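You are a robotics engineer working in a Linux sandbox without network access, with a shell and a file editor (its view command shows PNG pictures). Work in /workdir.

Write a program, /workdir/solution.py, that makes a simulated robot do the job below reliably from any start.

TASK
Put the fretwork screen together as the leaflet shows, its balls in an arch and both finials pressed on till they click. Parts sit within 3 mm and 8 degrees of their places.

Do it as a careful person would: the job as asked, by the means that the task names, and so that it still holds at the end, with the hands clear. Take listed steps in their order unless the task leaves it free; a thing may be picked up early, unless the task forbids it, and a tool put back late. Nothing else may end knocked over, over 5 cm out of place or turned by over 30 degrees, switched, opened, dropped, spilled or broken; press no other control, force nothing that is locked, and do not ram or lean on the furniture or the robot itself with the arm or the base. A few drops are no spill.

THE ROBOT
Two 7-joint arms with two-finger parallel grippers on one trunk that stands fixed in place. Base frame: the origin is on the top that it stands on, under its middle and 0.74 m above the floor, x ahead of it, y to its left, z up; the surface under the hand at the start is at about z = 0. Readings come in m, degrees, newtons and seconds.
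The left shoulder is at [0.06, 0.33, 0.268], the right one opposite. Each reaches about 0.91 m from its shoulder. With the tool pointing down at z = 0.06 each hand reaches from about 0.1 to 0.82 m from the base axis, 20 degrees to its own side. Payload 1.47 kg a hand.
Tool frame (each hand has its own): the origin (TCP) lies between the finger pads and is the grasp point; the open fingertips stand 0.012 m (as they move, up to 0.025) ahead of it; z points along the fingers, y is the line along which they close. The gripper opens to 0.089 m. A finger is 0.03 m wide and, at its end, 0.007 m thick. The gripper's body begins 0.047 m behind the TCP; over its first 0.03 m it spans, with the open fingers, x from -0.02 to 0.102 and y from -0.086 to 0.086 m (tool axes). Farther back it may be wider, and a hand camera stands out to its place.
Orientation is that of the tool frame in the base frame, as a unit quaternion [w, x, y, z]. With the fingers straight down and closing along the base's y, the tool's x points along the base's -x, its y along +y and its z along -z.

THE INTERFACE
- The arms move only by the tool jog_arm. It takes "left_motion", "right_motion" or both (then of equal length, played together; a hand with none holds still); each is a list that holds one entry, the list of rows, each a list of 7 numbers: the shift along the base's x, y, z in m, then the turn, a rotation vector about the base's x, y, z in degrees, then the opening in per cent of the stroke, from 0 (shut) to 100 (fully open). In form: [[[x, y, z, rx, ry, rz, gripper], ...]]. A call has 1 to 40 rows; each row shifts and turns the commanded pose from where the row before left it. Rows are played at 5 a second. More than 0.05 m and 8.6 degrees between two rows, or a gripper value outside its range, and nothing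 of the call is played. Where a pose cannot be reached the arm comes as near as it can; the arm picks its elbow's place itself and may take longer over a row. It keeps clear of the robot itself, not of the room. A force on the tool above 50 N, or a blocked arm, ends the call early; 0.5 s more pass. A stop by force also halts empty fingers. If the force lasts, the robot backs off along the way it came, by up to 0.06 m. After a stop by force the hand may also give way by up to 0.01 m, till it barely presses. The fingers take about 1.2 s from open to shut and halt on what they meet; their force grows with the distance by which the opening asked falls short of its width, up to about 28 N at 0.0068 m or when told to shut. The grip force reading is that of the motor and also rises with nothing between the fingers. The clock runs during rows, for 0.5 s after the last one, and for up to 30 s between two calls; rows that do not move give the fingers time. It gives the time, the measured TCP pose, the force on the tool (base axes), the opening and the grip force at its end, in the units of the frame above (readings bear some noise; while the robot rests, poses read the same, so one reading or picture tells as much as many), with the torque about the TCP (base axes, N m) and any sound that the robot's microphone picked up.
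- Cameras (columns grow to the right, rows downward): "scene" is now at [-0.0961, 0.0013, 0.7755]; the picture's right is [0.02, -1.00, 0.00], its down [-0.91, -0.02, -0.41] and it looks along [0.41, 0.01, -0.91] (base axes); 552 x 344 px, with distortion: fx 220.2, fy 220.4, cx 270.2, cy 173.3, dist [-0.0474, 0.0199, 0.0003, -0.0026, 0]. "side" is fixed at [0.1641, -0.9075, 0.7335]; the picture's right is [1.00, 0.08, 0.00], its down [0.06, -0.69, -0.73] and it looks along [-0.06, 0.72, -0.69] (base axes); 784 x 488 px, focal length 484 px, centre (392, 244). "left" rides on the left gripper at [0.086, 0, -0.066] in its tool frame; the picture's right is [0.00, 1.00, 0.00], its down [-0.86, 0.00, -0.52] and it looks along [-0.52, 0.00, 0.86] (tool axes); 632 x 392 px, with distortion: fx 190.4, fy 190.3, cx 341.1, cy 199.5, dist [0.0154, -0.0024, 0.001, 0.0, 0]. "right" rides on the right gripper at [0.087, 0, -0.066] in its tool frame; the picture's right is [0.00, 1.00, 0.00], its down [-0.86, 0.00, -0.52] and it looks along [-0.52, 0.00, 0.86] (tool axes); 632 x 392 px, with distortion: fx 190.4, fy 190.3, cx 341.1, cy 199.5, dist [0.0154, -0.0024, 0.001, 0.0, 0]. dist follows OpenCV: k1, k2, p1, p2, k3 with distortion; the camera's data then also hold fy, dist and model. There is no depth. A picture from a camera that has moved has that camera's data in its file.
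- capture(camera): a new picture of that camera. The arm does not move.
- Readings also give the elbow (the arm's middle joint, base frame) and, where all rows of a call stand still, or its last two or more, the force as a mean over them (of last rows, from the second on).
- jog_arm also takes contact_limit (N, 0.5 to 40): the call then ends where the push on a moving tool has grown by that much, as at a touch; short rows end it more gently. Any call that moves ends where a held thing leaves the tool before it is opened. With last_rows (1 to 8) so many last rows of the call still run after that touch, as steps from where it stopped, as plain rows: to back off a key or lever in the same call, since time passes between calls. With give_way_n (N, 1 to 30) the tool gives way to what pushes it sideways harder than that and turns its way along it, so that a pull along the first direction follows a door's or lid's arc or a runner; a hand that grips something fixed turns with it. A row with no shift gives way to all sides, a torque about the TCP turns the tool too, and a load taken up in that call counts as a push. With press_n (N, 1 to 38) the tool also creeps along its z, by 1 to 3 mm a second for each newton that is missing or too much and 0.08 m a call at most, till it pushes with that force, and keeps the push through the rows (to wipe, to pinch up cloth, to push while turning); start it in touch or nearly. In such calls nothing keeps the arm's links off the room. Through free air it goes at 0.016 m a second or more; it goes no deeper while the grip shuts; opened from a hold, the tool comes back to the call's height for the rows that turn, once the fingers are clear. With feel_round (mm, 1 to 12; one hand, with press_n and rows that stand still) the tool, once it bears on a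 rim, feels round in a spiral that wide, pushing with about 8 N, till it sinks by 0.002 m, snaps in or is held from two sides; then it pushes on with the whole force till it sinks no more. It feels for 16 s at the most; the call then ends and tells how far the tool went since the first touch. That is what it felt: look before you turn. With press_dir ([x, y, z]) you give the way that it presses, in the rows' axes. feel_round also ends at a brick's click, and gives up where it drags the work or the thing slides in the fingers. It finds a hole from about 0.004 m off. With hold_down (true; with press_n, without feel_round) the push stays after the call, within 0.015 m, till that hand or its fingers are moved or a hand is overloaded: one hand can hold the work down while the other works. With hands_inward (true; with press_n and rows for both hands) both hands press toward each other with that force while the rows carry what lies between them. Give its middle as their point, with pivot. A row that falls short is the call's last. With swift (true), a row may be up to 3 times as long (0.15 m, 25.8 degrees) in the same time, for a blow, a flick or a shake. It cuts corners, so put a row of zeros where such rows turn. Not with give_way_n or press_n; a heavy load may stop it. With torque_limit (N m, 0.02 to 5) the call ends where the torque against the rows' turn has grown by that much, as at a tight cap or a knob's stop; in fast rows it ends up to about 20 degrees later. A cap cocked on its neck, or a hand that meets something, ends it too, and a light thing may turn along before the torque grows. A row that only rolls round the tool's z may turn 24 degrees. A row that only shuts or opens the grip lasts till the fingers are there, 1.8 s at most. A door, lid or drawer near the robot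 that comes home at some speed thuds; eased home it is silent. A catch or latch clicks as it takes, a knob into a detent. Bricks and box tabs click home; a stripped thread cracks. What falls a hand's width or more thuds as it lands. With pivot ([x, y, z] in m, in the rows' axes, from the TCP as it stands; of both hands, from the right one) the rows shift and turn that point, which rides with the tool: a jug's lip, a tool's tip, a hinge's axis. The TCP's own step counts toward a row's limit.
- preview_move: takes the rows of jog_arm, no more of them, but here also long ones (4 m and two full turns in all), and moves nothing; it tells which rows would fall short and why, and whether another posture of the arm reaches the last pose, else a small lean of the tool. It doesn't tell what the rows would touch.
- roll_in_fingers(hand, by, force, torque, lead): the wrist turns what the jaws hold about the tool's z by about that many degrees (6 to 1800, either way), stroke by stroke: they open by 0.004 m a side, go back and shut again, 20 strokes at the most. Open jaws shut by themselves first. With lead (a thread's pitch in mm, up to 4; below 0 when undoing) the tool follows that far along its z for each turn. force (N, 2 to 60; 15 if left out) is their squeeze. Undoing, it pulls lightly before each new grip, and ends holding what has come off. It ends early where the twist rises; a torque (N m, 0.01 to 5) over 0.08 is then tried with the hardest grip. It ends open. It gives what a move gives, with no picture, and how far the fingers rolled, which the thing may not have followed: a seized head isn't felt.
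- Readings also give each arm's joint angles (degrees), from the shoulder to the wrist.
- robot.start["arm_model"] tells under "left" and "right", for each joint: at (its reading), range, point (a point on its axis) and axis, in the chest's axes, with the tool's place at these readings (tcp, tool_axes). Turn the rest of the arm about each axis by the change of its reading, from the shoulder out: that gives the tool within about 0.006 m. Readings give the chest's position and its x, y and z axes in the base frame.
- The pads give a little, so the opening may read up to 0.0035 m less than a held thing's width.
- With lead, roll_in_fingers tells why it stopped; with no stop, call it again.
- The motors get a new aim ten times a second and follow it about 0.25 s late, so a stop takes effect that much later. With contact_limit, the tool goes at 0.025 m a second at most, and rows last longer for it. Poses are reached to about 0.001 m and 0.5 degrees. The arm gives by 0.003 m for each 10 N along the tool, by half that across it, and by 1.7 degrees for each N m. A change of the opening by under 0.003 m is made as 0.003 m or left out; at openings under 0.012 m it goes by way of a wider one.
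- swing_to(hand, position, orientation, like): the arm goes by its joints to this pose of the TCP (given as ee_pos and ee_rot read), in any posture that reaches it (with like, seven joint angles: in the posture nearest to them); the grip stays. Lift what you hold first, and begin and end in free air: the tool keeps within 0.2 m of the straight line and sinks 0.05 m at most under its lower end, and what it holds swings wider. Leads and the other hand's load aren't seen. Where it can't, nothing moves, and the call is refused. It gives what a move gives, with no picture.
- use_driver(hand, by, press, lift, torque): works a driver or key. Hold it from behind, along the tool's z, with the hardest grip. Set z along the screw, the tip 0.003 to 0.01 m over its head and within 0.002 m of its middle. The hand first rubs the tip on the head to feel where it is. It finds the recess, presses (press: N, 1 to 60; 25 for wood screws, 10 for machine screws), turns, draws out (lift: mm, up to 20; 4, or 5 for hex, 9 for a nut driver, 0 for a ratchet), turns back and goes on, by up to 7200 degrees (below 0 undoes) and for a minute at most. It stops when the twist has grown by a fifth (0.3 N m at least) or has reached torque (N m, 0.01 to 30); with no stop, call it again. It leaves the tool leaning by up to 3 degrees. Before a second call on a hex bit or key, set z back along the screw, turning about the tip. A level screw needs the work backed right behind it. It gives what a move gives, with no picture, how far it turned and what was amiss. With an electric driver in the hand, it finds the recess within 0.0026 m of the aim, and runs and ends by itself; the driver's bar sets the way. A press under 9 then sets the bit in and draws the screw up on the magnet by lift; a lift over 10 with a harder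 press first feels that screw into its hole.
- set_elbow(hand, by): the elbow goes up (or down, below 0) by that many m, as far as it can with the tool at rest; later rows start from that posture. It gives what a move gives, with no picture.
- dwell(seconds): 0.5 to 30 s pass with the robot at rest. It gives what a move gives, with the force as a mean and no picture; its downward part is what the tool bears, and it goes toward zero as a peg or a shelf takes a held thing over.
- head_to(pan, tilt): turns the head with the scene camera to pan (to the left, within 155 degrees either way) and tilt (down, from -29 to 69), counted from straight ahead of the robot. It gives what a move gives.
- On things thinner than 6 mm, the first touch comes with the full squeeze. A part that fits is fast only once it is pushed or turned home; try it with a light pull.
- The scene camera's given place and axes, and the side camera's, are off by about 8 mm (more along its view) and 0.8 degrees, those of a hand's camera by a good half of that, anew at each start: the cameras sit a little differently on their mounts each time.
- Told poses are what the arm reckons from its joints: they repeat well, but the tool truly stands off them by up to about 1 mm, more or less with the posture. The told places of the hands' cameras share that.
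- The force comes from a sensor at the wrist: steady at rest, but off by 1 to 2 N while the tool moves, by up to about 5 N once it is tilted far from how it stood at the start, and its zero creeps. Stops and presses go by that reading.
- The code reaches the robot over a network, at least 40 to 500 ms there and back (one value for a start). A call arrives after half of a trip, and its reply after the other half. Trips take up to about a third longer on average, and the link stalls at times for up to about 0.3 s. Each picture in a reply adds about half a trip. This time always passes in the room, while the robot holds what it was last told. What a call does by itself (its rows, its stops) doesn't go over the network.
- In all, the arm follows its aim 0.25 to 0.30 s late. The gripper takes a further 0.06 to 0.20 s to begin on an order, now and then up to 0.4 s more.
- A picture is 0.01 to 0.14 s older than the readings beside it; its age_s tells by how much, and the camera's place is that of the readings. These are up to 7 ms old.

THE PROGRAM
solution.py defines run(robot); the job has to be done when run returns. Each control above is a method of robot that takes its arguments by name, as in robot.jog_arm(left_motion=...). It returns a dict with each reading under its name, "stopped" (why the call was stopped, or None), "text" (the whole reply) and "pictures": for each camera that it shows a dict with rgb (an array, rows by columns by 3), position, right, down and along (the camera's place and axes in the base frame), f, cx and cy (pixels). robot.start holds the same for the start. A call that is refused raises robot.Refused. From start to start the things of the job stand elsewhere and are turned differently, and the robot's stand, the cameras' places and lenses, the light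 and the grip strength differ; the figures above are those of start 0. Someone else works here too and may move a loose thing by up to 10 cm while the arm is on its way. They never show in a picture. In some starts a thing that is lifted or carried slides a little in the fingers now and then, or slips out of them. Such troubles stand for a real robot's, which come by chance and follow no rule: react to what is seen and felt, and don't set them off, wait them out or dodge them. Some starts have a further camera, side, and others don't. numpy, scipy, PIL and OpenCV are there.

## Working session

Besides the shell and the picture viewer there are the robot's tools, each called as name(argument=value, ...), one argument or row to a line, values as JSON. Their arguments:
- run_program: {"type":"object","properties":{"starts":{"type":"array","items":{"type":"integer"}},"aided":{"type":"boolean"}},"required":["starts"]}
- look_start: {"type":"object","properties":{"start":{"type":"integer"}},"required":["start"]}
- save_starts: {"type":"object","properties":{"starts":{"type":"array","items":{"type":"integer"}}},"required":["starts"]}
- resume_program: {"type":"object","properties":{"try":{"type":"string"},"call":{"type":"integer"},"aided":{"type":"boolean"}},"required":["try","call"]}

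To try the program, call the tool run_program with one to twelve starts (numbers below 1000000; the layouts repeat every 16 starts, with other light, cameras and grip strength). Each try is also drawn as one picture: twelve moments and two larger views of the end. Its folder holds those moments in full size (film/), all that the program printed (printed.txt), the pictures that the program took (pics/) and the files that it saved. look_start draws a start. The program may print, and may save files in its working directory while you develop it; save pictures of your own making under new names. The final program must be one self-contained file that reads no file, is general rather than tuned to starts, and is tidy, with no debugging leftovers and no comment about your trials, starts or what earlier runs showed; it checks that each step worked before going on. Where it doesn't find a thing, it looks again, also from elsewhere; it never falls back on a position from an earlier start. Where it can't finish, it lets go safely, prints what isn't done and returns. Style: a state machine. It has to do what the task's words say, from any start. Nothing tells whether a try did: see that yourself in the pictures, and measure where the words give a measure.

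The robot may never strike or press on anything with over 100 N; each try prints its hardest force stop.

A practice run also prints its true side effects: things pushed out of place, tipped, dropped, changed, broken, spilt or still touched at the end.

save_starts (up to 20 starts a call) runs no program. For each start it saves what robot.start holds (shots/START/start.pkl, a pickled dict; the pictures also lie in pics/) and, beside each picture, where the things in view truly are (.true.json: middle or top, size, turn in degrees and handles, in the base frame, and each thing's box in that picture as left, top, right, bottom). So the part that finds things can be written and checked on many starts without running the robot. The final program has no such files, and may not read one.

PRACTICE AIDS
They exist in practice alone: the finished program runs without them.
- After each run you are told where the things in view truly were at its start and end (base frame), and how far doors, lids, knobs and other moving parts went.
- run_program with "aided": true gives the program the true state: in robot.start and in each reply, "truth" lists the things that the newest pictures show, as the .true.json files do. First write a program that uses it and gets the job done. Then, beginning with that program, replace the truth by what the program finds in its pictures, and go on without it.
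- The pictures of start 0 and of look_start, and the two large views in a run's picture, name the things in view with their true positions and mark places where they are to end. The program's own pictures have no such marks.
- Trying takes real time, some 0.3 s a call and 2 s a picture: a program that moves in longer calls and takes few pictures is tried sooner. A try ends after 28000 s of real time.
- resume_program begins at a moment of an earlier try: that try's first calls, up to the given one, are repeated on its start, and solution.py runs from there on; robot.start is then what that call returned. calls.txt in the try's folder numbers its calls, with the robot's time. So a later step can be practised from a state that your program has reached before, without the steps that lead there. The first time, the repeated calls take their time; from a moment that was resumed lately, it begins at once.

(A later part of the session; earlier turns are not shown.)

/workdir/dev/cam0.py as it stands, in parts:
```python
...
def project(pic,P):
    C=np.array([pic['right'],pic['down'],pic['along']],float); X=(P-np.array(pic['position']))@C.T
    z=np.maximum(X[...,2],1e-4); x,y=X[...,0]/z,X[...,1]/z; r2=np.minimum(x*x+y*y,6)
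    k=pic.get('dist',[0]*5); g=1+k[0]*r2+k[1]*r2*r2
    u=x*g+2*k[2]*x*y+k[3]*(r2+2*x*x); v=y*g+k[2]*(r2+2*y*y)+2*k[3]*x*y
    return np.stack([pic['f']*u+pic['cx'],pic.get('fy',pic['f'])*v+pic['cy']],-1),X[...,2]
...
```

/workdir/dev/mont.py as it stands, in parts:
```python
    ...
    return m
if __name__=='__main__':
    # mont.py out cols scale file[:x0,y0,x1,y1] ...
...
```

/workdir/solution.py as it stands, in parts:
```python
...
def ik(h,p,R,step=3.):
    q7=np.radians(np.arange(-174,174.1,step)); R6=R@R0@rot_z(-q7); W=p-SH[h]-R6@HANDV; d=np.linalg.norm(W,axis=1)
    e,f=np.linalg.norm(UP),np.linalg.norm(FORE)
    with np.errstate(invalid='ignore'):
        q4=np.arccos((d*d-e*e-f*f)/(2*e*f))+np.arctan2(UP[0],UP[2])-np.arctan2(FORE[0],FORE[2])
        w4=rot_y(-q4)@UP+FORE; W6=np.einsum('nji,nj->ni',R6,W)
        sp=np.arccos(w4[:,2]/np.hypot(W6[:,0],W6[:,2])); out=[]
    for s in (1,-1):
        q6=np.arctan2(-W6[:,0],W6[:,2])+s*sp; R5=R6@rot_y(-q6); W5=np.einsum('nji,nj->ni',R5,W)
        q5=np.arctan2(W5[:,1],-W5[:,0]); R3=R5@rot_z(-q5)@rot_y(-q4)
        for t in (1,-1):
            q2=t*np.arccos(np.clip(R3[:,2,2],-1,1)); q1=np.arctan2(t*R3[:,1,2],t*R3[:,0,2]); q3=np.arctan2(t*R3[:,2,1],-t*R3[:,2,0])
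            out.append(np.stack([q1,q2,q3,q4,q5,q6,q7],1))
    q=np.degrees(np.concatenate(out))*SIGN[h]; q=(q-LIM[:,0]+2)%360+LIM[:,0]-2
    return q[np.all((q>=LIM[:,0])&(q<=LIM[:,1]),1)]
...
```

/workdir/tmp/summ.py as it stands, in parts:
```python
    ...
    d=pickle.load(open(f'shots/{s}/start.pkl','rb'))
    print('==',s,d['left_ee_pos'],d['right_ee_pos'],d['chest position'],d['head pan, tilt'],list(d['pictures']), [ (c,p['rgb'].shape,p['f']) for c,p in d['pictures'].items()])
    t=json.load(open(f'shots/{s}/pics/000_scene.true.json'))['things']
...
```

```bash
cd /workdir; df -h . | tail -1
cat > src/00_head.py <<'E'
"""Assemble the fretwork screen: spindles, posts, balls, top rail, finials.

Everything is found in pictures by fitting the parts' known shapes.  Moves are planned against a
model of the arms and of what has been seen.  The job is a state machine (class Job): each part is
found, taken, measured in the fingers, set in under force control and checked by eye.
Units are metres, degrees and newtons; poses are 4 x 4 matrices in the base frame.
"""
import itertools

import cv2
import numpy as np
from scipy import ndimage
from scipy.sparse.csgraph import dijkstra
from scipy.spatial.transform import Rotation

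X, Y, Z = np.eye(3)


class Setback(Exception):
    """A step did not work; the state machine decides what to do next."""


# ----------------------------------------------------------------------------- geometry

def unit(v):
    v = np.asarray(v, float)
    return v / np.maximum(np.linalg.norm(v, axis=-1, keepdims=True), 1e-12)


def turn(vector):
    """Rotation matrix of a rotation vector in degrees."""
    return Rotation.from_rotvec(np.radians(vector)).as_matrix()


def turn_between(a, b):
    """Rotation vector in degrees that takes the axes of pose a to those of pose b."""
    return np.degrees(Rotation.from_matrix(b[..., :3, :3] @ np.swapaxes(a[..., :3, :3], -1, -2)).as_rotvec())


def pose(position=(0, 0, 0), rotation=np.eye(3)):
    T = np.eye(4)
    T[:3, :3], T[:3, 3] = rotation, position
    return T


def flat_pose(x, y, z, yaw):
    return pose((x, y, z), turn(Z * yaw))


def axis_pose(position, axis, across=X):
    """A pose whose z is axis and whose x is as near to across as can be."""
    z = unit(axis)
    y = np.cross(z, across)
    y = unit(y if np.linalg.norm(y) > 1e-3 else np.cross(z, Y))
    return pose(position, np.column_stack([np.cross(y, z), y, z]))


def inverse(T):
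    return pose(-T[:3, :3].T @ T[:3, 3], T[:3, :3].T)


def apply(T, points):
    return np.asarray(points, float) @ T[:3, :3].T + T[:3, 3]


def shifted(T, shift):
    return pose(T[:3, 3] + shift, T[:3, :3])


def between(a, b, share):
    return pose(a[:3, 3] + share * (b[:3, 3] - a[:3, 3]), turn(share * turn_between(a, b)) @ a[:3, :3])


def distance(a, b):
    return float(np.linalg.norm(a[:3, 3] - b[:3, 3]))


def angle(a, b):
    return float(np.degrees(np.arccos(np.clip(unit(a) @ unit(b), -1, 1))))


def yaw_of(T):
    return float(np.degrees(np.arctan2(T[1, 0], T[0, 0])))


def heading(yaw):
    yaw = np.radians(yaw)
    return np.stack([np.cos(yaw), np.sin(yaw), 0 * yaw], -1)


def tool_axes(yaw, lean=0.0):
    """Fingers down, the camera behind them as seen along yaw; lean tips them away from the camera."""
    return turn(Z * yaw) @ turn(-Y * lean) @ np.diag([-1.0, 1.0, -1.0])


def steps_between(a, b, shift, twist):
    return max(1, int(np.ceil(max(distance(a, b) / shift, np.linalg.norm(turn_between(a, b)) / twist) - 1e-6)))


def line_through(poses, shift=0.015, twist=6.0):
    """Closely spaced poses along the straight lines through the given ones."""
    line = [poses[0]]
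    for a, b in zip(poses, poses[1:]):
        n = steps_between(a, b, shift, twist)
        line += [between(a, b, (i + 1) / n) for i in range(n)]
    return np.array(line)


def beads(points, radius, spacing=None):
    """Spheres (x, y, z, r) strung along a line through the points."""
    points = np.array(points, float)
    centres = [points[0]]
    for a, b in zip(points, points[1:]):
        n = int(np.ceil(np.linalg.norm(b - a) / (spacing or 0.9 * radius)))
        centres += [a + (b - a) * (i + 1) / n for i in range(n)]
    return np.column_stack([centres, np.full(len(centres), radius)])


def moved_spheres(T, spheres):
    return np.column_stack([apply(T, spheres[:, :3]), spheres[:, 3]])


class Solid:
    """An obstacle: a box of the given size about a pose, grown by a radius."""

    def __init__(self, T, size=(0, 0, 0), radius=0.0):
        self.T, self.half, self.radius = T, np.asarray(size, float) / 2, radius
        span = np.abs(T[:3, :3]) @ self.half + radius
        self.low, self.high = T[:3, 3] - span, T[:3, 3] + span

    def distances(self, points):
        d = np.abs((points - self.T[:3, 3]) @ self.T[:3, :3]) - self.half
        return np.linalg.norm(np.maximum(d, 0), axis=-1) + np.minimum(d.max(-1), 0) - self.radius


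def slab(low, high):
    low, high = np.array(low, float), np.array(high, float)
    return Solid(pose((low + high) / 2), high - low)


def rod(a, b, radius):
    a, b = np.array(a, float), np.array(b, float)
    return Solid(axis_pose((a + b) / 2, b - a), (0, 0, np.linalg.norm(b - a)), radius)


FAR = 0.04      # clearances beyond this are all the same


def clearance(centres, radii, solids):
    """Least gap between each set of spheres (sets, spheres, 3) and the solids."""
    gaps = np.full(centres.shape[:2], FAR)
    low, high = centres.min(0) - radii[:, None] - FAR, centres.max(0) + radii[:, None] + FAR
    for solid in solids:
        near = np.flatnonzero(np.all((low < solid.high) & (high > solid.low), 1))
        if len(near):
            gaps[:, near] = np.minimum(gaps[:, near], solid.distances(centres[:, near]) - radii[near])
    return gaps.min(1)


def sphere_gap(a, radii_a, b, radii_b):
    """Least gap between sets of spheres a and b, set by set."""
    squares = (a * a).sum(-1)[..., :, None] + (b * b).sum(-1)[..., None, :] - 2 * a @ np.swapaxes(b, -1, -2)
    return (np.sqrt(np.maximum(squares, 0)) - radii_a[:, None] - radii_b).min((-1, -2))
E
cat > src/10_arm.py <<'E'


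# ----------------------------------------------------------------------------- the arms

STROKE = 0.0887
PALM = 0.047
UPPER_ARM = np.array([0.0525, 0, 0.293])
FOREARM = np.array([-0.0775, 0, 0.3425])
WRIST = np.array([-0.076, 0, 0.247])
HALF_TURN = np.diag([-1.0, -1.0, 1.0])
LINKS = [   # of the right arm, each in its joint's frame; the left arm is its mirror image
    np.vstack([beads([(0, 0, -0.25), (0, 0, -0.04)], 0.051, 0.03), beads([(0, -0.012, 0), (0, 0.03, 0)], 0.053)]),
    np.vstack([beads([(0, 0.086, 0), (0, 0.086, 0.105), (0, 0, 0.105)], 0.052), beads([(0, 0, 0.14), (0, 0, 0.22)], 0.048)]),
    beads([(0, 0, 0.25), (0.0525, -0.03, 0.293), (0.0525, 0.03, 0.293)], 0.05),
    beads([(0, -0.086, 0), (-0.0775, -0.078, 0.085), (-0.0775, 0, 0.085), (-0.0775, 0, 0.17)], 0.047),
    beads([(0, 0, -0.15), (0, -0.05, -0.07), (0, -0.05, 0), (0, 0.03, 0)], 0.042),
    beads([(-0.035, 0.005, 0), (-0.076, 0, 0), (-0.076, 0, 0.085)], 0.043)]
MAST = [rod((0, 0, -0.1), (0, 0, 0.02), 0.056), rod((0, 0, 0), (0, 0, 0.11), 0.036),
        slab((-0.1, -0.028, 0.09), (0.076, 0.028, 0.135)), rod((0, 0, 0.12), (-0.05, 0, 0.72), 0.03),
        Solid(pose((-0.08, 0, 0.8)), radius=0.11)]


def finger_reach(gap):
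    """How far the fingertips stand ahead of the TCP: they swing on links as they close."""
    return float(np.sqrt(0.055 ** 2 - (0.0355 - (STROKE - gap) / 2) ** 2) - 0.030)


def gripper_spheres(gap):
    """The gripper in the tool frame, with a margin that grows away from the fingertips."""
    tip, spheres = finger_reach(gap), []
    knuckle = [np.interp(gap, (0, 0.036, 0.053, STROKE), v) for v in ((0.044, 0.06, 0.067, 0.078), (-0.042, -0.047, -0.052, -0.067))]
    for s in (-1, 1):
        spheres += [(x, s * (gap / 2 + 0.0035), tip - back, 0.004)
                    for x in (-0.0115, -0.004, 0.004, 0.0115) for back in (0.0035, 0.011, 0.019, 0.028, 0.038)]
        spheres += [(x, s * (gap / 2 + 0.007), tip - back, 0.007) for x in (-0.004, 0.004) for back in (0.017, 0.027, 0.037)]
        spheres += [(0, s * y, z, 0.013) for y, z in np.linspace((gap / 2 + 0.011, tip - 0.047), knuckle, 4)]
        spheres += [(x, s * y, -0.06, 0.016) for x in (-0.012, 0.012) for y in (0.012, 0.037)]
        spheres += [(0, s * 0.026, -0.082, 0.033), (0, s * 0.018, -0.108, 0.041), (0, s * 0.012, -0.14, 0.044),
                    (-0.044, s * 0.016, -0.094, 0.024), (-0.044, s * 0.016, -0.114, 0.024)]
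    return np.array(spheres + [(0.092, 0, -0.078, 0.025), (0.068, 0, -0.098, 0.014), (0.05, 0, -0.11, 0.014)])


def axis_turns(axis, radians):
    c, s = np.cos(radians), np.sin(radians)
    o, i = np.zeros_like(c), np.ones_like(c)
    rows = [c, o, s, o, i, o, -s, o, c] if axis == 'y' else [c, -s, o, s, c, o, o, o, i]
    return np.stack(rows, -1).reshape(np.shape(radians) + (3, 3))


class Arm:
    """Kinematics and shape of one arm.  Postures are rows of seven joint angles."""

    def __init__(self, side, start):
        model = start['arm_model'][side]
        self.shoulder = np.array(start['chest position']) + model['point'][0]
        self.limits = np.array(model['range'], float)
        self.mirror = -1 if side == 'left' else 1
        self.signs = np.array([self.mirror, 1] * 3 + [self.mirror])
        self.links = [spheres * [1, self.mirror, 1, 1] for spheres in LINKS]
        self.link_of = np.concatenate([np.full(len(s), i) for i, s in enumerate(self.links)])
        self.flange = rod(self.shoulder * [1, 1, 0] - 0.04 * Z, self.shoulder * [1, 1, 0] - 0.015 * Z, 0.068)

    def frames(self, postures):
        """Origins and axes of the six links and the tool."""
        q = np.radians(np.atleast_2d(postures) * self.signs)
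        axes = list(itertools.accumulate((axis_turns('zy'[i % 2], q[:, i]) for i in range(7)), np.matmul))
        shoulder = np.broadcast_to(self.shoulder, (len(q), 3))
        elbow = shoulder + axes[2] @ UPPER_ARM
        wrist = elbow + axes[3] @ FOREARM
        origins = [shoulder, shoulder, shoulder, elbow, wrist, wrist, wrist + axes[5] @ WRIST]
        return np.stack(origins, 1), np.stack(axes[:6] + [axes[6] @ HALF_TURN], 1)

    def tool(self, posture):
        origins, axes = self.frames(posture)
        return pose(origins[0, 6], axes[0, 6])

    def slack(self, postures):
        return np.minimum(postures - self.limits[:, 0], self.limits[:, 1] - postures).min(-1)

    def postures(self, T):
        """All postures that reach a pose, in closed form for a grid of last-joint angles."""
        q7 = np.radians(np.arange(-170, 171, 2.5))
        R6 = T[:3, :3] @ HALF_TURN @ axis_turns('z', -q7)
        wrist = T[:3, 3] - self.shoulder - R6 @ WRIST
        upper, fore, found = np.linalg.norm(UPPER_ARM), np.linalg.norm(FOREARM), []
        with np.errstate(invalid='ignore'):
            q4 = (np.arccos(((wrist ** 2).sum(1) - upper ** 2 - fore ** 2) / (2 * upper * fore))
                  + np.arcsin(UPPER_ARM[0] / upper) - np.arcsin(FOREARM[0] / fore))
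            seen6 = np.einsum('nji,nj->ni', R6, wrist)
            spread = np.arccos((axis_turns('y', -q4) @ UPPER_ARM + FOREARM)[:, 2] / np.hypot(seen6[:, 0], seen6[:, 2]))
        for bend, s in itertools.product((1, -1), repeat=2):
            q6 = np.arctan2(-seen6[:, 0], seen6[:, 2]) + bend * spread
            R5 = R6 @ axis_turns('y', -q6)
            seen5 = np.einsum('nji,nj->ni', R5, wrist)
            q5 = np.arctan2(seen5[:, 1], -seen5[:, 0])
            R3 = R5 @ axis_turns('z', -q5) @ axis_turns('y', -q4)
            found.append(np.column_stack([np.arctan2(s * R3[:, 1, 2], s * R3[:, 0, 2]), s * np.arccos(np.clip(R3[:, 2, 2], -1, 1)),
                                          np.arctan2(s * R3[:, 2, 1], -s * R3[:, 2, 0]), q4, q5, q6, q7]))
        q = (np.degrees(np.vstack(found)) * self.signs - self.limits[:, 0]) % 360 + self.limits[:, 0]
        return q[self.slack(q) > 3]

    def follow(self, postures, line):
        """Postures along a line of poses when the joints move as little as they can, as in a jog.

        Returns (starts, poses, 7), with NaN where the line is lost."""
        q, path = np.array(np.atleast_2d(postures), float), []
        for T in line:
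            for _ in range(3):
                origins, axes = self.frames(q)
                pivots = np.stack([axes[:, i, :, 1 if i % 2 else 2] for i in range(7)], 1) * self.signs[:, None]
                J = np.concatenate([np.cross(pivots, origins[:, 6:] - origins), pivots], 2)
                miss = np.hstack([T[:3, 3] - origins[:, 6], 0.5 * np.cross(axes[:, 6], T[:3, :3], axis=-2).sum(-1)])
                step = J @ np.linalg.solve(np.swapaxes(J, 1, 2) @ J + 1e-6 * np.eye(6), miss[..., None])
                q = q + np.degrees(np.clip(step[..., 0], -0.2, 0.2))
            path.append(np.where(np.abs(miss).max(1, keepdims=True) < 1e-3, q, np.nan))
        return np.stack(path, 1)

    def spheres(self, postures, tool):
        origins, axes = self.frames(postures)
        groups = self.links + [tool]
        centres = [origins[:, None, i] + s[:, :3] @ np.swapaxes(axes[:, i], 1, 2) for i, s in enumerate(groups)]
        return np.concatenate(centres, 1), np.concatenate([s[:, 3] for s in groups])

    def own_gap(self, centres, radii):
        """Least gap between links of this arm that can meet."""
        link = np.r_[self.link_of, np.full(len(radii) - len(self.link_of), 6)]
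        clear_of_wrist = np.arange(len(radii)) >= len(self.link_of) - 1
        pairs = ((link == 0, link >= 3), ((link == 1) | (link == 2), link >= 5), (link == 3, clear_of_wrist))
        return np.min([sphere_gap(centres[:, a], radii[a], centres[:, b], radii[b]) for a, b in pairs], 0)


class Space:
    """Where one arm may go, given its tool's shape, the obstacles and the other arm."""
    LINK_MARGIN = 0.006
    TRAVEL_MARGIN = 0.012
    WEIGHTS = np.array([1.0, 1.0, 1.0, 1.0, 0.7, 0.7, 0.5])

    def __init__(self, arm, tool, solids, other):
        self.arm, self.tool, self.solids, self.other = arm, tool, solids, other
        self.random = np.random.default_rng(0)

    def tool_gaps(self, poses):
        poses = np.asarray(poses)
        centres = self.tool[:, :3] @ np.swapaxes(poses[:, :3, :3], 1, 2) + poses[:, None, :3, 3]
        columns = [rod(self.arm.shoulder * [1, s, 0], self.arm.shoulder * [1, s, 1], 0.049) for s in (-1, 1)]
        return clearance(centres, self.tool[:, 3], self.solids + columns)

    def gaps(self, postures, with_tool=True):
        """Clearance of each posture; that of the tool from the room may be left out."""
        centres, radii = self.arm.spheres(postures, self.tool)
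        moving = slice(len(self.arm.links[0]), len(radii) if with_tool else len(self.arm.link_of))
        grown = radii + self.LINK_MARGIN * (np.arange(len(radii)) < len(self.arm.link_of))
        gaps = np.minimum(clearance(centres[:, moving], grown[moving], self.solids), self.arm.own_gap(centres, radii))
        low, high = centres.min((0, 1)) - 0.16, centres.max((0, 1)) + 0.16
        near = self.other[np.all((self.other[:, :3] > low) & (self.other[:, :3] < high), 1)]
        if len(near):
            gaps = np.minimum(gaps, sphere_gap(centres, grown, near[:, :3], near[:, 3]) - self.LINK_MARGIN)
        return gaps

    def effort(self, a, b):
        return np.linalg.norm((a - b) * self.WEIGHTS, axis=-1)

    def line_gap(self, posture, poses, with_tool=True):
        """Clearance of a jog through the poses; below zero too if a joint would run out."""
        path = self.arm.follow(posture, line_through(poses))[0]
        if not np.all(self.arm.slack(path) > 1):
            return -1.0
        return float(self.gaps(path, with_tool).min())

    def postures_for(self, poses, near):
        """Postures for the first pose from which a jog leads through the others, and their costs."""
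        line = line_through(poses[::-1], 0.025, 10)
        ends = self.arm.postures(line[0])
        if len(ends):
            gaps = self.gaps(ends, False)
            ends = ends[gaps > 0]
            ends = ends[np.argsort(self.strain(ends, gaps[gaps > 0]) + self.effort(ends, near))[:60:4]]
        if len(ends):
            paths = self.arm.follow(ends, line)
            paths = paths[np.all(self.arm.slack(paths) > 3, 1)]
            if len(paths):
                flat = paths.reshape(-1, 7)
                gaps = self.gaps(flat, False)
                strain = np.where(gaps > 0, self.strain(flat, gaps), np.inf).reshape(len(paths), -1).max(1)
                costs = strain + self.effort(paths[:, -1], near)
                return [(costs[i], paths[i, -1]) for i in np.argsort(costs) if np.isfinite(costs[i])]
        return []

    def strain(self, postures, gaps):
        """What speaks against a posture, in degrees of joint travel that it is worth to avoid it."""
        if not len(postures):
            return np.zeros(0)
        elbow_height = self.arm.frames(postures)[0][:, 3, 2]
        return (6000 * np.maximum(0.025 - gaps, 0) + 4 * np.maximum(15 - self.arm.slack(postures), 0)
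                + 400 * np.maximum(0.42 - elbow_height, 0) + 4 * np.maximum(45 - postures[:, 3], 0))

    def swing_is_clear(self, a, b, ends):
        """Whether the joints can go straight from a to b; margins shrink towards the route's ends."""
        path = np.linspace(a, b, int(np.abs(b - a).sum() / 5) + 3)
        for postures in (path[2::5], path):
            need = np.min([gap - 0.001 + 0.0004 * self.effort(postures, end) for end, gap in ends], 0)
            if np.any(self.gaps(postures) < np.minimum(need, self.TRAVEL_MARGIN)):
                return False
        return True

    def route(self, start, goal):
        """Postures to swing through, found on a roadmap that is checked only where it is used."""
        nodes = np.array([start, goal], float)
        ends = list(zip(nodes, self.gaps(nodes)))
        verdicts = {}
        for spread in (0, 12, 25, 45, 70):
            if spread:
                more = start + self.random.uniform(0, 1, (60, 1)) * (goal - start) + self.random.normal(0, spread, (60, 7))
                more = more[self.arm.slack(more) > 4]
                nodes = np.vstack([nodes, more[self.gaps(more) > self.TRAVEL_MARGIN]]) if len(more) else nodes
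            costs = self.effort(nodes[:, None], nodes[None]) + 25
            for (i, j), clear in verdicts.items():
                costs[i, j] = costs[j, i] = costs[i, j] * clear
            for _ in range(60):
                reach, before = dijkstra(costs, indices=0, return_predecessors=True)
                if not np.isfinite(reach[1]):
                    break
                way = [1]
                while way[0]:
                    way.insert(0, before[way[0]])
                for i, j in zip(way, way[1:]):
                    if (i, j) not in verdicts:
                        verdicts[i, j] = verdicts[j, i] = self.swing_is_clear(nodes[i], nodes[j], ends)
                    if not verdicts[i, j]:
                        costs[i, j] = costs[j, i] = 0
                        break
                else:
                    return [q for i, j in zip(way, way[1:]) for q in self.gentle_steps(nodes[i], nodes[j])]
        return None

    def gentle_steps(self, a, b):
        """Split a swing till the tool stays near the straight line, as the controller demands."""
        track = self.arm.frames(np.linspace(a, b, 12))[0][:, 6]
        stray = np.linalg.norm(track - np.linspace(track[0], track[-1], 12), axis=1).max()
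        if stray < 0.14 and track[:, 2].min() > min(track[0, 2], track[-1, 2]) - 0.035:
            return [b]
        return self.gentle_steps(a, (a + b) / 2) + self.gentle_steps((a + b) / 2, b)
E
cat > dev/build.py <<'E'
import glob,re,sys
def source(dev=True,extra=(),upto=None):
    out=[]
    for f in sorted(glob.glob('/workdir/src/*.py')):
        if upto and f.split('/')[-1][:2]>upto: continue
        out.append(open(f).read())
    s=''.join(out)
    if not dev:
        s=re.sub(r'(?ms)^[ ]*# DEV<.*?# DEV>\n','',s); s=re.sub(r'(?m)^.*# DEV\n','',s)
    return s+''.join('\n'+open(e).read() for e in extra)
def load(extra=(),upto=None):
    import types
    src=source(True,extra,upto); open('/workdir/tmp/_sol.py','w').write(src)
    m=types.ModuleType('sol'); exec(compile(src,'/workdir/tmp/_sol.py','exec'),m.__dict__); return m
if __name__=='__main__':
    a=sys.argv[1:]
    final='final' in a
    open('/workdir/solution.py','w').write(source(not final,[x for x in a if x.endswith('.py')]))
E
cat > tmp/k.py <<'E'
import sys,time,json,pickle; sys.path.insert(0,'dev')
import build; S=build.load(); globals().update(vars(S)); np.set_printoptions(suppress=True,precision=3,linewidth=200)
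RAILY={0:0,1:-.05,2:-.15,3:-.05,4:-.13,5:-.15,6:-.15,7:.15,8:.05,9:-.12,10:-.04,11:-.13,12:-.15,13:-.15,14:-.05,15:.16}
d=pickle.load(open('shots/3/start.pkl','rb'))
arms={h:Arm(h,d) for h in ('left','right')}
park=np.array([90,-10,90,40,0,40,0.])
def other(h):
    c,r=arms[h].spheres(park,gripper_spheres(.08)); return np.column_stack([c[0],r])
print(arms['right'].tool(park)[:3,3],arms['left'].tool(park)[:3,3])
solids=[slab((-2,-2,-1),(2,2,0)),slab((.63,-2,-1),(2,2,2))]+MAST+[a.flange for a in arms.values()]+[slab((.16,-.54,0),(.30,-.28,.012))]
for p,ax in (((.114,-.416,.012),None),((.122,-.249,.016),None),((.116,-.42,.016),None),((.09,-.456,.012),None),((.128,-.219,.016),None),((.11,-.024,.016),None),((.091,-.061,.016),None),((.201,-.366,.02),None)):
  for h in arms:
    sp=Space(arms[h],gripper_spheres(.045),solids,other('left' if h=='right' else 'right')); t=time.time(); res=[]
    for lean in (0,15,-15,30,-30,45,60):
        ok=[]
        for yaw in range(-180,180,20):
            R=tool_axes(yaw,lean); T=pose(p,R); low=min(moved_spheres(T,sp.tool)[:20,2])-.004
            T=shifted(T,-R[:,2]*(.002-low)/-R[2,2]); L=[shifted(T,-R[:,2]*.05),T]
            if sp.tool_gaps(L).min()>0:
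                r=sp.postures_for(L,np.array([0,-40,0,140,0,80,0.]))
                if r: ok.append(yaw)
        res.append((lean,ok if len(ok)<9 else len(ok)))
    print(p,h,'%.1fs'%(time.time()-t),res)
E
python3 tmp/k.py
```

```text
/dev/vda        252G  1.6G   80G   2% /
[-0.383 -0.456  0.98 ] [-0.383  0.455  0.98 ]
(0.114, -0.416, 0.012) left 0.1s [(0, []), (15, []), (-15, []), (30, []), (-30, []), (45, []), (60, [])]
(0.114, -0.416, 0.012) right 0.3s [(0, []), (15, [-180, 60, 80, 100, 120, 140, 160]), (-15, [-120, 0]), (30, [-180, -160, 60, 80, 100, 120, 140, 160]), (-30, [-120, -100, -20, 0, 20]), (45, []), (60, [])]
(0.122, -0.249, 0.016) left 0.4s [(0, []), (15, [-160, -140, -120, -100]), (-15, []), (30, [-180, -160, -140, -120, -100, -80, -60, 160]), (-30, [-20, 0, 100, 120]), (45, []), (60, [])]
(0.122, -0.249, 0.016) right 0.3s [(0, []), (15, [-180, -160, -140, -120, -100, -80]), (-15, [0, 100]), (30, [-180, -160, -140, -120, -100, -80, -60, 160]), (-30, [-20, 0, 20, 100, 120]), (45, []), (60, [])]
(0.116, -0.42, 0.016) left 0.1s [(0, []), (15, []), (-15, []), (30, []), (-30, []), (45, []), (60, [])]
(0.116, -0.42, 0.016) right 0.3s [(0, []), (15, [-180, 60, 80, 100, 120, 140, 160]), (-15, [-120, 0]), (30, [-180, -160, 60, 80, 100, 120, 140, 160]), (-30, [-120, -100, -80, -20, 0, 20]), (45, []), (60, [])]
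(0.09, -0.456, 0.012) left 0.1s [(0, []), (15, []), (-15, []), (30, []), (-30, []), (45, []), (60, [])]
(0.09, -0.456, 0.012) right 0.5s [(0, 15), (15, 10), (-15, [-160, -140, -120, -40, -20, 0, 20]), (30, 10), (-30, 10), (45, []), (60, [])]
(0.128, -0.219, 0.016) left 0.7s [(0, 10), (15, 9), (-15, [-20, 0, 20, 100, 120, 140]), (30, 9), (-30, 9), (45, []), (60, [])]
(0.128, -0.219, 0.016) right 0.6s [(0, 15), (15, 11), (-15, [-40, -20, 0, 20, 100, 120, 140, 160]), (30, 11), (-30, 11), (45, []), (60, [])]
(0.11, -0.024, 0.016) left 0.2s [(0, []), (15, []), (-15, []), (30, [-180, -160, -140, 100, 120, 140, 160]), (-30, [-100, -80]), (45, []), (60, [])]
(0.11, -0.024, 0.016) right 0.2s [(0, []), (15, []), (-15, []), (30, [-180, -160, -140, 100, 120, 140, 160]), (-30, [-80]), (45, []), (60, [])]
(0.091, -0.061, 0.016) left 0.2s [(0, []), (15, [120]), (-15, [-120, -100, 0]), (30, [-180, -160, 60, 80, 100, 120, 140, 160]), (-30, [-120, 0, 20]), (45, []), (60, [])]
(0.091, -0.061, 0.016) right 0.2s [(0, []), (15, [120]), (-15, [-120, -100, 0]), (30, [-180, -160, 60, 80, 100, 120, 140, 160]), (-30, [-120, 0, 20]), (45, []), (60, [])]
(0.201, -0.366, 0.02) left 0.0s [(0, []), (15, []), (-15, []), (30, []), (-30, []), (45, []), (60, [])]
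(0.201, -0.366, 0.02) right 0.0s [(0, []), (15, []), (-15, []), (30, []), (-30, []), (45, []), (60, [])]
```

save_starts(
  starts=[16,17,18,19,20,21,22,23,24,25,26,27,28,29,30,31,32,33,34,35],
)

```text
shots/16: start.pkl, pics/000_scene.true.json, pics/000_right.true.json, pics/000_left.true.json, pics/000_side.true.json
shots/17: start.pkl, pics/000_scene.true.json, pics/000_right.true.json, pics/000_left.true.json, pics/000_side.true.json
shots/18: start.pkl, pics/000_scene.true.json, pics/000_right.true.json, pics/000_left.true.json, pics/000_side.true.json
shots/19: start.pkl, pics/000_scene.true.json, pics/000_right.true.json, pics/000_left.true.json, pics/000_side.true.json
shots/20: start.pkl, pics/000_scene.true.json, pics/000_right.true.json, pics/000_left.true.json, pics/000_side.true.json
shots/21: start.pkl, pics/000_scene.true.json, pics/000_right.true.json, pics/000_left.true.json, pics/000_side.true.json
shots/22: start.pkl, pics/000_scene.true.json, pics/000_right.true.json, pics/000_left.true.json, pics/000_side.true.json
shots/23: start.pkl, pics/000_scene.true.json, pics/000_right.true.json, pics/000_left.true.json, pics/000_side.true.json
shots/24: start.pkl, pics/000_scene.true.json, pics/000_right.true.json, pics/000_left.true.json, pics/000_side.true.json
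shots/25: start.pkl, pics/000_scene.true.json, pics/000_right.true.json, pics/000_left.true.json, pics/000_side.true.json
shots/26: start.pkl, pics/000_scene.true.json, pics/000_right.true.json, pics/000_left.true.json, pics/000_side.true.json
shots/27: start.pkl, pics/000_scene.true.json, pics/000_right.true.json, pics/000_left.true.json, pics/000_side.true.json
shots/28: start.pkl, pics/000_scene.true.json, pics/000_right.true.json, pics/000_left.true.json, pics/000_side.true.json
shots/29: start.pkl, pics/000_scene.true.json, pics/000_right.true.json, pics/000_left.true.json, pics/000_side.true.json
shots/30: start.pkl, pics/000_scene.true.json, pics/000_right.true.json, pics/000_left.true.json, pics/000_side.true.json
shots/31: start.pkl, pics/000_scene.true.json, pics/000_right.true.json, pics/000_left.true.json, pics/000_side.true.json
shots/32: start.pkl, pics/000_scene.true.json, pics/000_right.true.json, pics/000_left.true.json, pics/000_side.true.json
shots/33: start.pkl, pics/000_scene.true.json, pics/000_right.true.json, pics/000_left.true.json, pics/000_side.true.json
shots/34: start.pkl, pics/000_scene.true.json, pics/000_right.true.json, pics/000_left.true.json, pics/000_side.true.json
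shots/35: start.pkl, pics/000_scene.true.json, pics/000_right.true.json, pics/000_left.true.json, pics/000_side.true.json
```

```bash
cd /workdir; cat > tmp/k.py <<'E'
import sys,time,json,pickle; sys.path.insert(0,'dev')
from cam0 import *
np.set_printoptions(suppress=True,precision=2,linewidth=200)
def col(pic,P):
    uv,z=project(pic,np.array(P,float)); im=pic['rgb'].astype(float); u,v=np.round(uv).astype(int).T; ok=(u>=0)&(v>=0)&(u<im.shape[1])&(v<im.shape[0])&(z>0)
    if not ok.any(): return np.full(3,np.nan)
    return np.median(im[v[ok],u[ok]],0)
ch=lambda c: np.array([np.log(c[0]/c[1]),np.log(c[1]/c[2])])
g=lambda x,y,z,a,b:[(x+i,y+j,z) for i in np.linspace(-a,a,7) for j in np.linspace(-b,b,7)]
for s in range(0,36,2):
    d=pickle.load(open(f'shots/{s}/start.pkl','rb')); t=json.load(open(f'shots/{s}/pics/000_scene.true.json'))['things']; tr=[x for x in t if x['name']=='top rail'][0]
    ry=[0,-.05,-.15,-.05,-.13,-.15,-.15,.15,.05,-.12,-.04,-.13,-.15,-.15,-.05,.16][s%16]
    p=d['pictures']['scene']; tb=col(p,g(.4,ry+.05,0,.04,.1)); w=ch(tb)
    print(s,list(d['pictures']),'table',tb,w,'rail',ch(col(p,g(.19,ry,.026,.005,.15)))-w,'board',ch(col(p,g(.23,ry-.27,.012,.04,.02)))-w,'wall',ch(col(p,g(.63,.1,.1,0,.1)))-w,'nearwall',ch(col(p,g(.6,.2,0,0.01,.1)))-w, 'hand',[ch(col(d['pictures'][h],g(.42,d[h+'_ee_pos'][1],0,.04,.1))) for h in ('left',)])
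for l in pickle.load(open('runs/003_start0/log.pkl','rb'))[:40]:
    if l[0]=='cap' and l[1]=='left': p=l[3]['pictures']['left']; c=col(p,g(.42,.25,0,.04,.1)); print(c,ch(c),p['position'],p['right'],p['rgb'].mean())
E
python3 tmp/k.py
```

```text
0 ['scene', 'right', 'left', 'side'] table [138. 125.  94.] [0.1  0.29] rail [0.39 0.36] board [0.15 0.24] wall [0.11 0.54] nearwall [0.02 0.04] hand [array([0.08, 0.24])]
2 ['scene', 'right', 'left', 'side'] table [120. 107.  77.] [0.11 0.33] rail [0.45 0.48] board [0.03 0.06] wall [0.09 0.53] nearwall [ 0.   -0.01] hand [array([0.12, 0.36])]
4 ['scene', 'right', 'left', 'side'] table [167. 155. 123.] [0.07 0.23] rail [0.49 0.48] board [0.1  0.19] wall [0.14 0.54] nearwall [0.02 0.04] hand [array([0.08, 0.21])]
6 ['scene', 'right', 'left', 'side'] table [108.  98.  71.] [0.1  0.32] rail [0.73 1.82] board [-0.02  0.  ] wall [0.07 0.47] nearwall [-0.02 -0.04] hand [array([0.13, 0.32])]
8 ['scene', 'right', 'left', 'side'] table [138. 124.  97.] [0.11 0.25] rail [0.99  inf] board [0.16 0.38] wall [0.11 0.61] nearwall [0.01 0.04] hand [array([0.09, 0.27])]
10 ['scene', 'right', 'left', 'side'] table [149. 138. 111.] [0.08 0.22] rail [0.42 0.42] board [0.05 0.09] wall [0.07 0.49] nearwall [0.   0.03] hand [array([0.05, 0.2 ])]
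12 ['scene', 'right', 'left', 'side'] table [123. 111.  82.] [0.1 0.3] rail [0.43 0.41] board [0.02 0.09] wall [0.06 0.5 ] nearwall [-0.01 -0.01] hand [array([0.12, 0.34])]
14 ['scene', 'right', 'left', 'side'] table [156. 133.  98.] [0.16 0.31] rail [0.46 0.37] board [0.1  0.16] wall [0.08 0.44] nearwall [-0.   -0.01] hand [array([0.14, 0.29])]
16 ['scene', 'right', 'left', 'side'] table [155. 137. 107.] [0.12 0.25] rail [0.44 0.45] board [0.13 0.24] wall [0.11 0.54] nearwall [0.01 0.04] hand [array([0.15, 0.28])]
18 ['scene', 'right', 'left', 'side'] table [111.  98.  72.] [0.12 0.31] rail [0.38 0.33] board [0. 0.] wall [0.07 0.5 ] nearwall [-0.01 -0.06] hand [array([0.14, 0.35])]
20 ['scene', 'right', 'left', 'side'] table [111.  98.  71.] [0.12 0.32] rail [0.45 0.48] board [0.01 0.01] wall [0.09 0.51] nearwall [-0.01 -0.03] hand [array([0.1 , 0.33])]
22 ['scene', 'right', 'left', 'side'] table [139. 122.  86.] [0.13 0.35] rail [0.44 0.4 ] board [-0.01 -0.03] wall [0.08 0.44] nearwall [-0.01 -0.04] hand [array([0.15, 0.37])]
24 ['scene', 'right', 'left', 'side'] table [131. 119.  97.] [0.1 0.2] rail [1.74  inf] board [0.15 0.29] wall [0.12 0.67] nearwall [0.01 0.05] hand [array([0.13, 0.36])]
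26 ['scene', 'right', 'left', 'side'] table [172. 158. 127.] [0.08 0.22] rail [0.47 0.47] board [0.13 0.23] wall [0.09 0.5 ] nearwall [0.02 0.04] hand [array([0.11, 0.21])]
28 ['scene', 'right', 'left', 'side'] table [125. 107.  77.] [0.16 0.33] rail [0.43 0.42] board [-0.01 -0.04] wall [0.07 0.5 ] nearwall [-0.02 -0.02] hand [array([0.14, 0.31])]
30 ['scene', 'right', 'left', 'side'] table [122. 112.  86.] [0.09 0.26] rail [0.52 0.61] board [0.11 0.15] wall [0.09 0.23] nearwall [0.01 0.01] hand [array([0.08, 0.26])]
32 ['scene', 'right', 'left', 'side'] table [144. 128.  99.] [0.12 0.26] rail [0.42 0.5 ] board [0.14 0.24] wall [0.1  0.57] nearwall [-0.    0.03] hand [array([0.12, 0.26])]
34 ['scene', 'right', 'left', 'side'] table [117. 107.  76.] [0.09 0.34] rail [0.44 0.44] board [0.02 0.02] wall [0.1  0.47] nearwall [ 0.   -0.02] hand [array([0.12, 0.36])]
[164. 151. 118.] [0.08 0.25] [0.3  0.08 0.34] [-1.  0.  0.] 109.61950911693792
[158. 146. 114.] [0.08 0.25] [0.3  0.08 0.34] [-1.  0.  0.] 106.66213779815723
[174. 161. 126.] [0.08 0.25] [0.3  0.08 0.34] [-1.  0.  0.] 118.09624585593731
[158. 146. 113.] [0.08 0.26] [0.3  0.08 0.34] [-1.  0.  0.] 107.60190357788684
[169. 156. 122.] [0.08 0.25] [0.3  0.08 0.34] [-1.  0.  0.] 115.94454625204513
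[169.5 156.  120. ] [0.08 0.26] [0.3  0.26 0.32] [-0.99 -0.13 -0.  ] 112.193763185654
[151. 138. 105.] [0.09 0.27] [0.3  0.26 0.22] [-0.99 -0.13 -0.  ] 98.98342644019633
[164. 151. 115.] [0.08 0.27] [0.3  0.26 0.22] [-0.99 -0.13 -0.  ] 108.2182925385344
[187. 172. 135.] [0.08 0.24] [0.28 0.04 0.43] [-1. -0.  0.] 112.31679475587704/workdir/tmp/k.py:8: RuntimeWarning: divide by zero encountered in scalar divide
  ch=lambda c: np.array([np.log(c[0]/c[1]),np.log(c[1]/c[2])])
```

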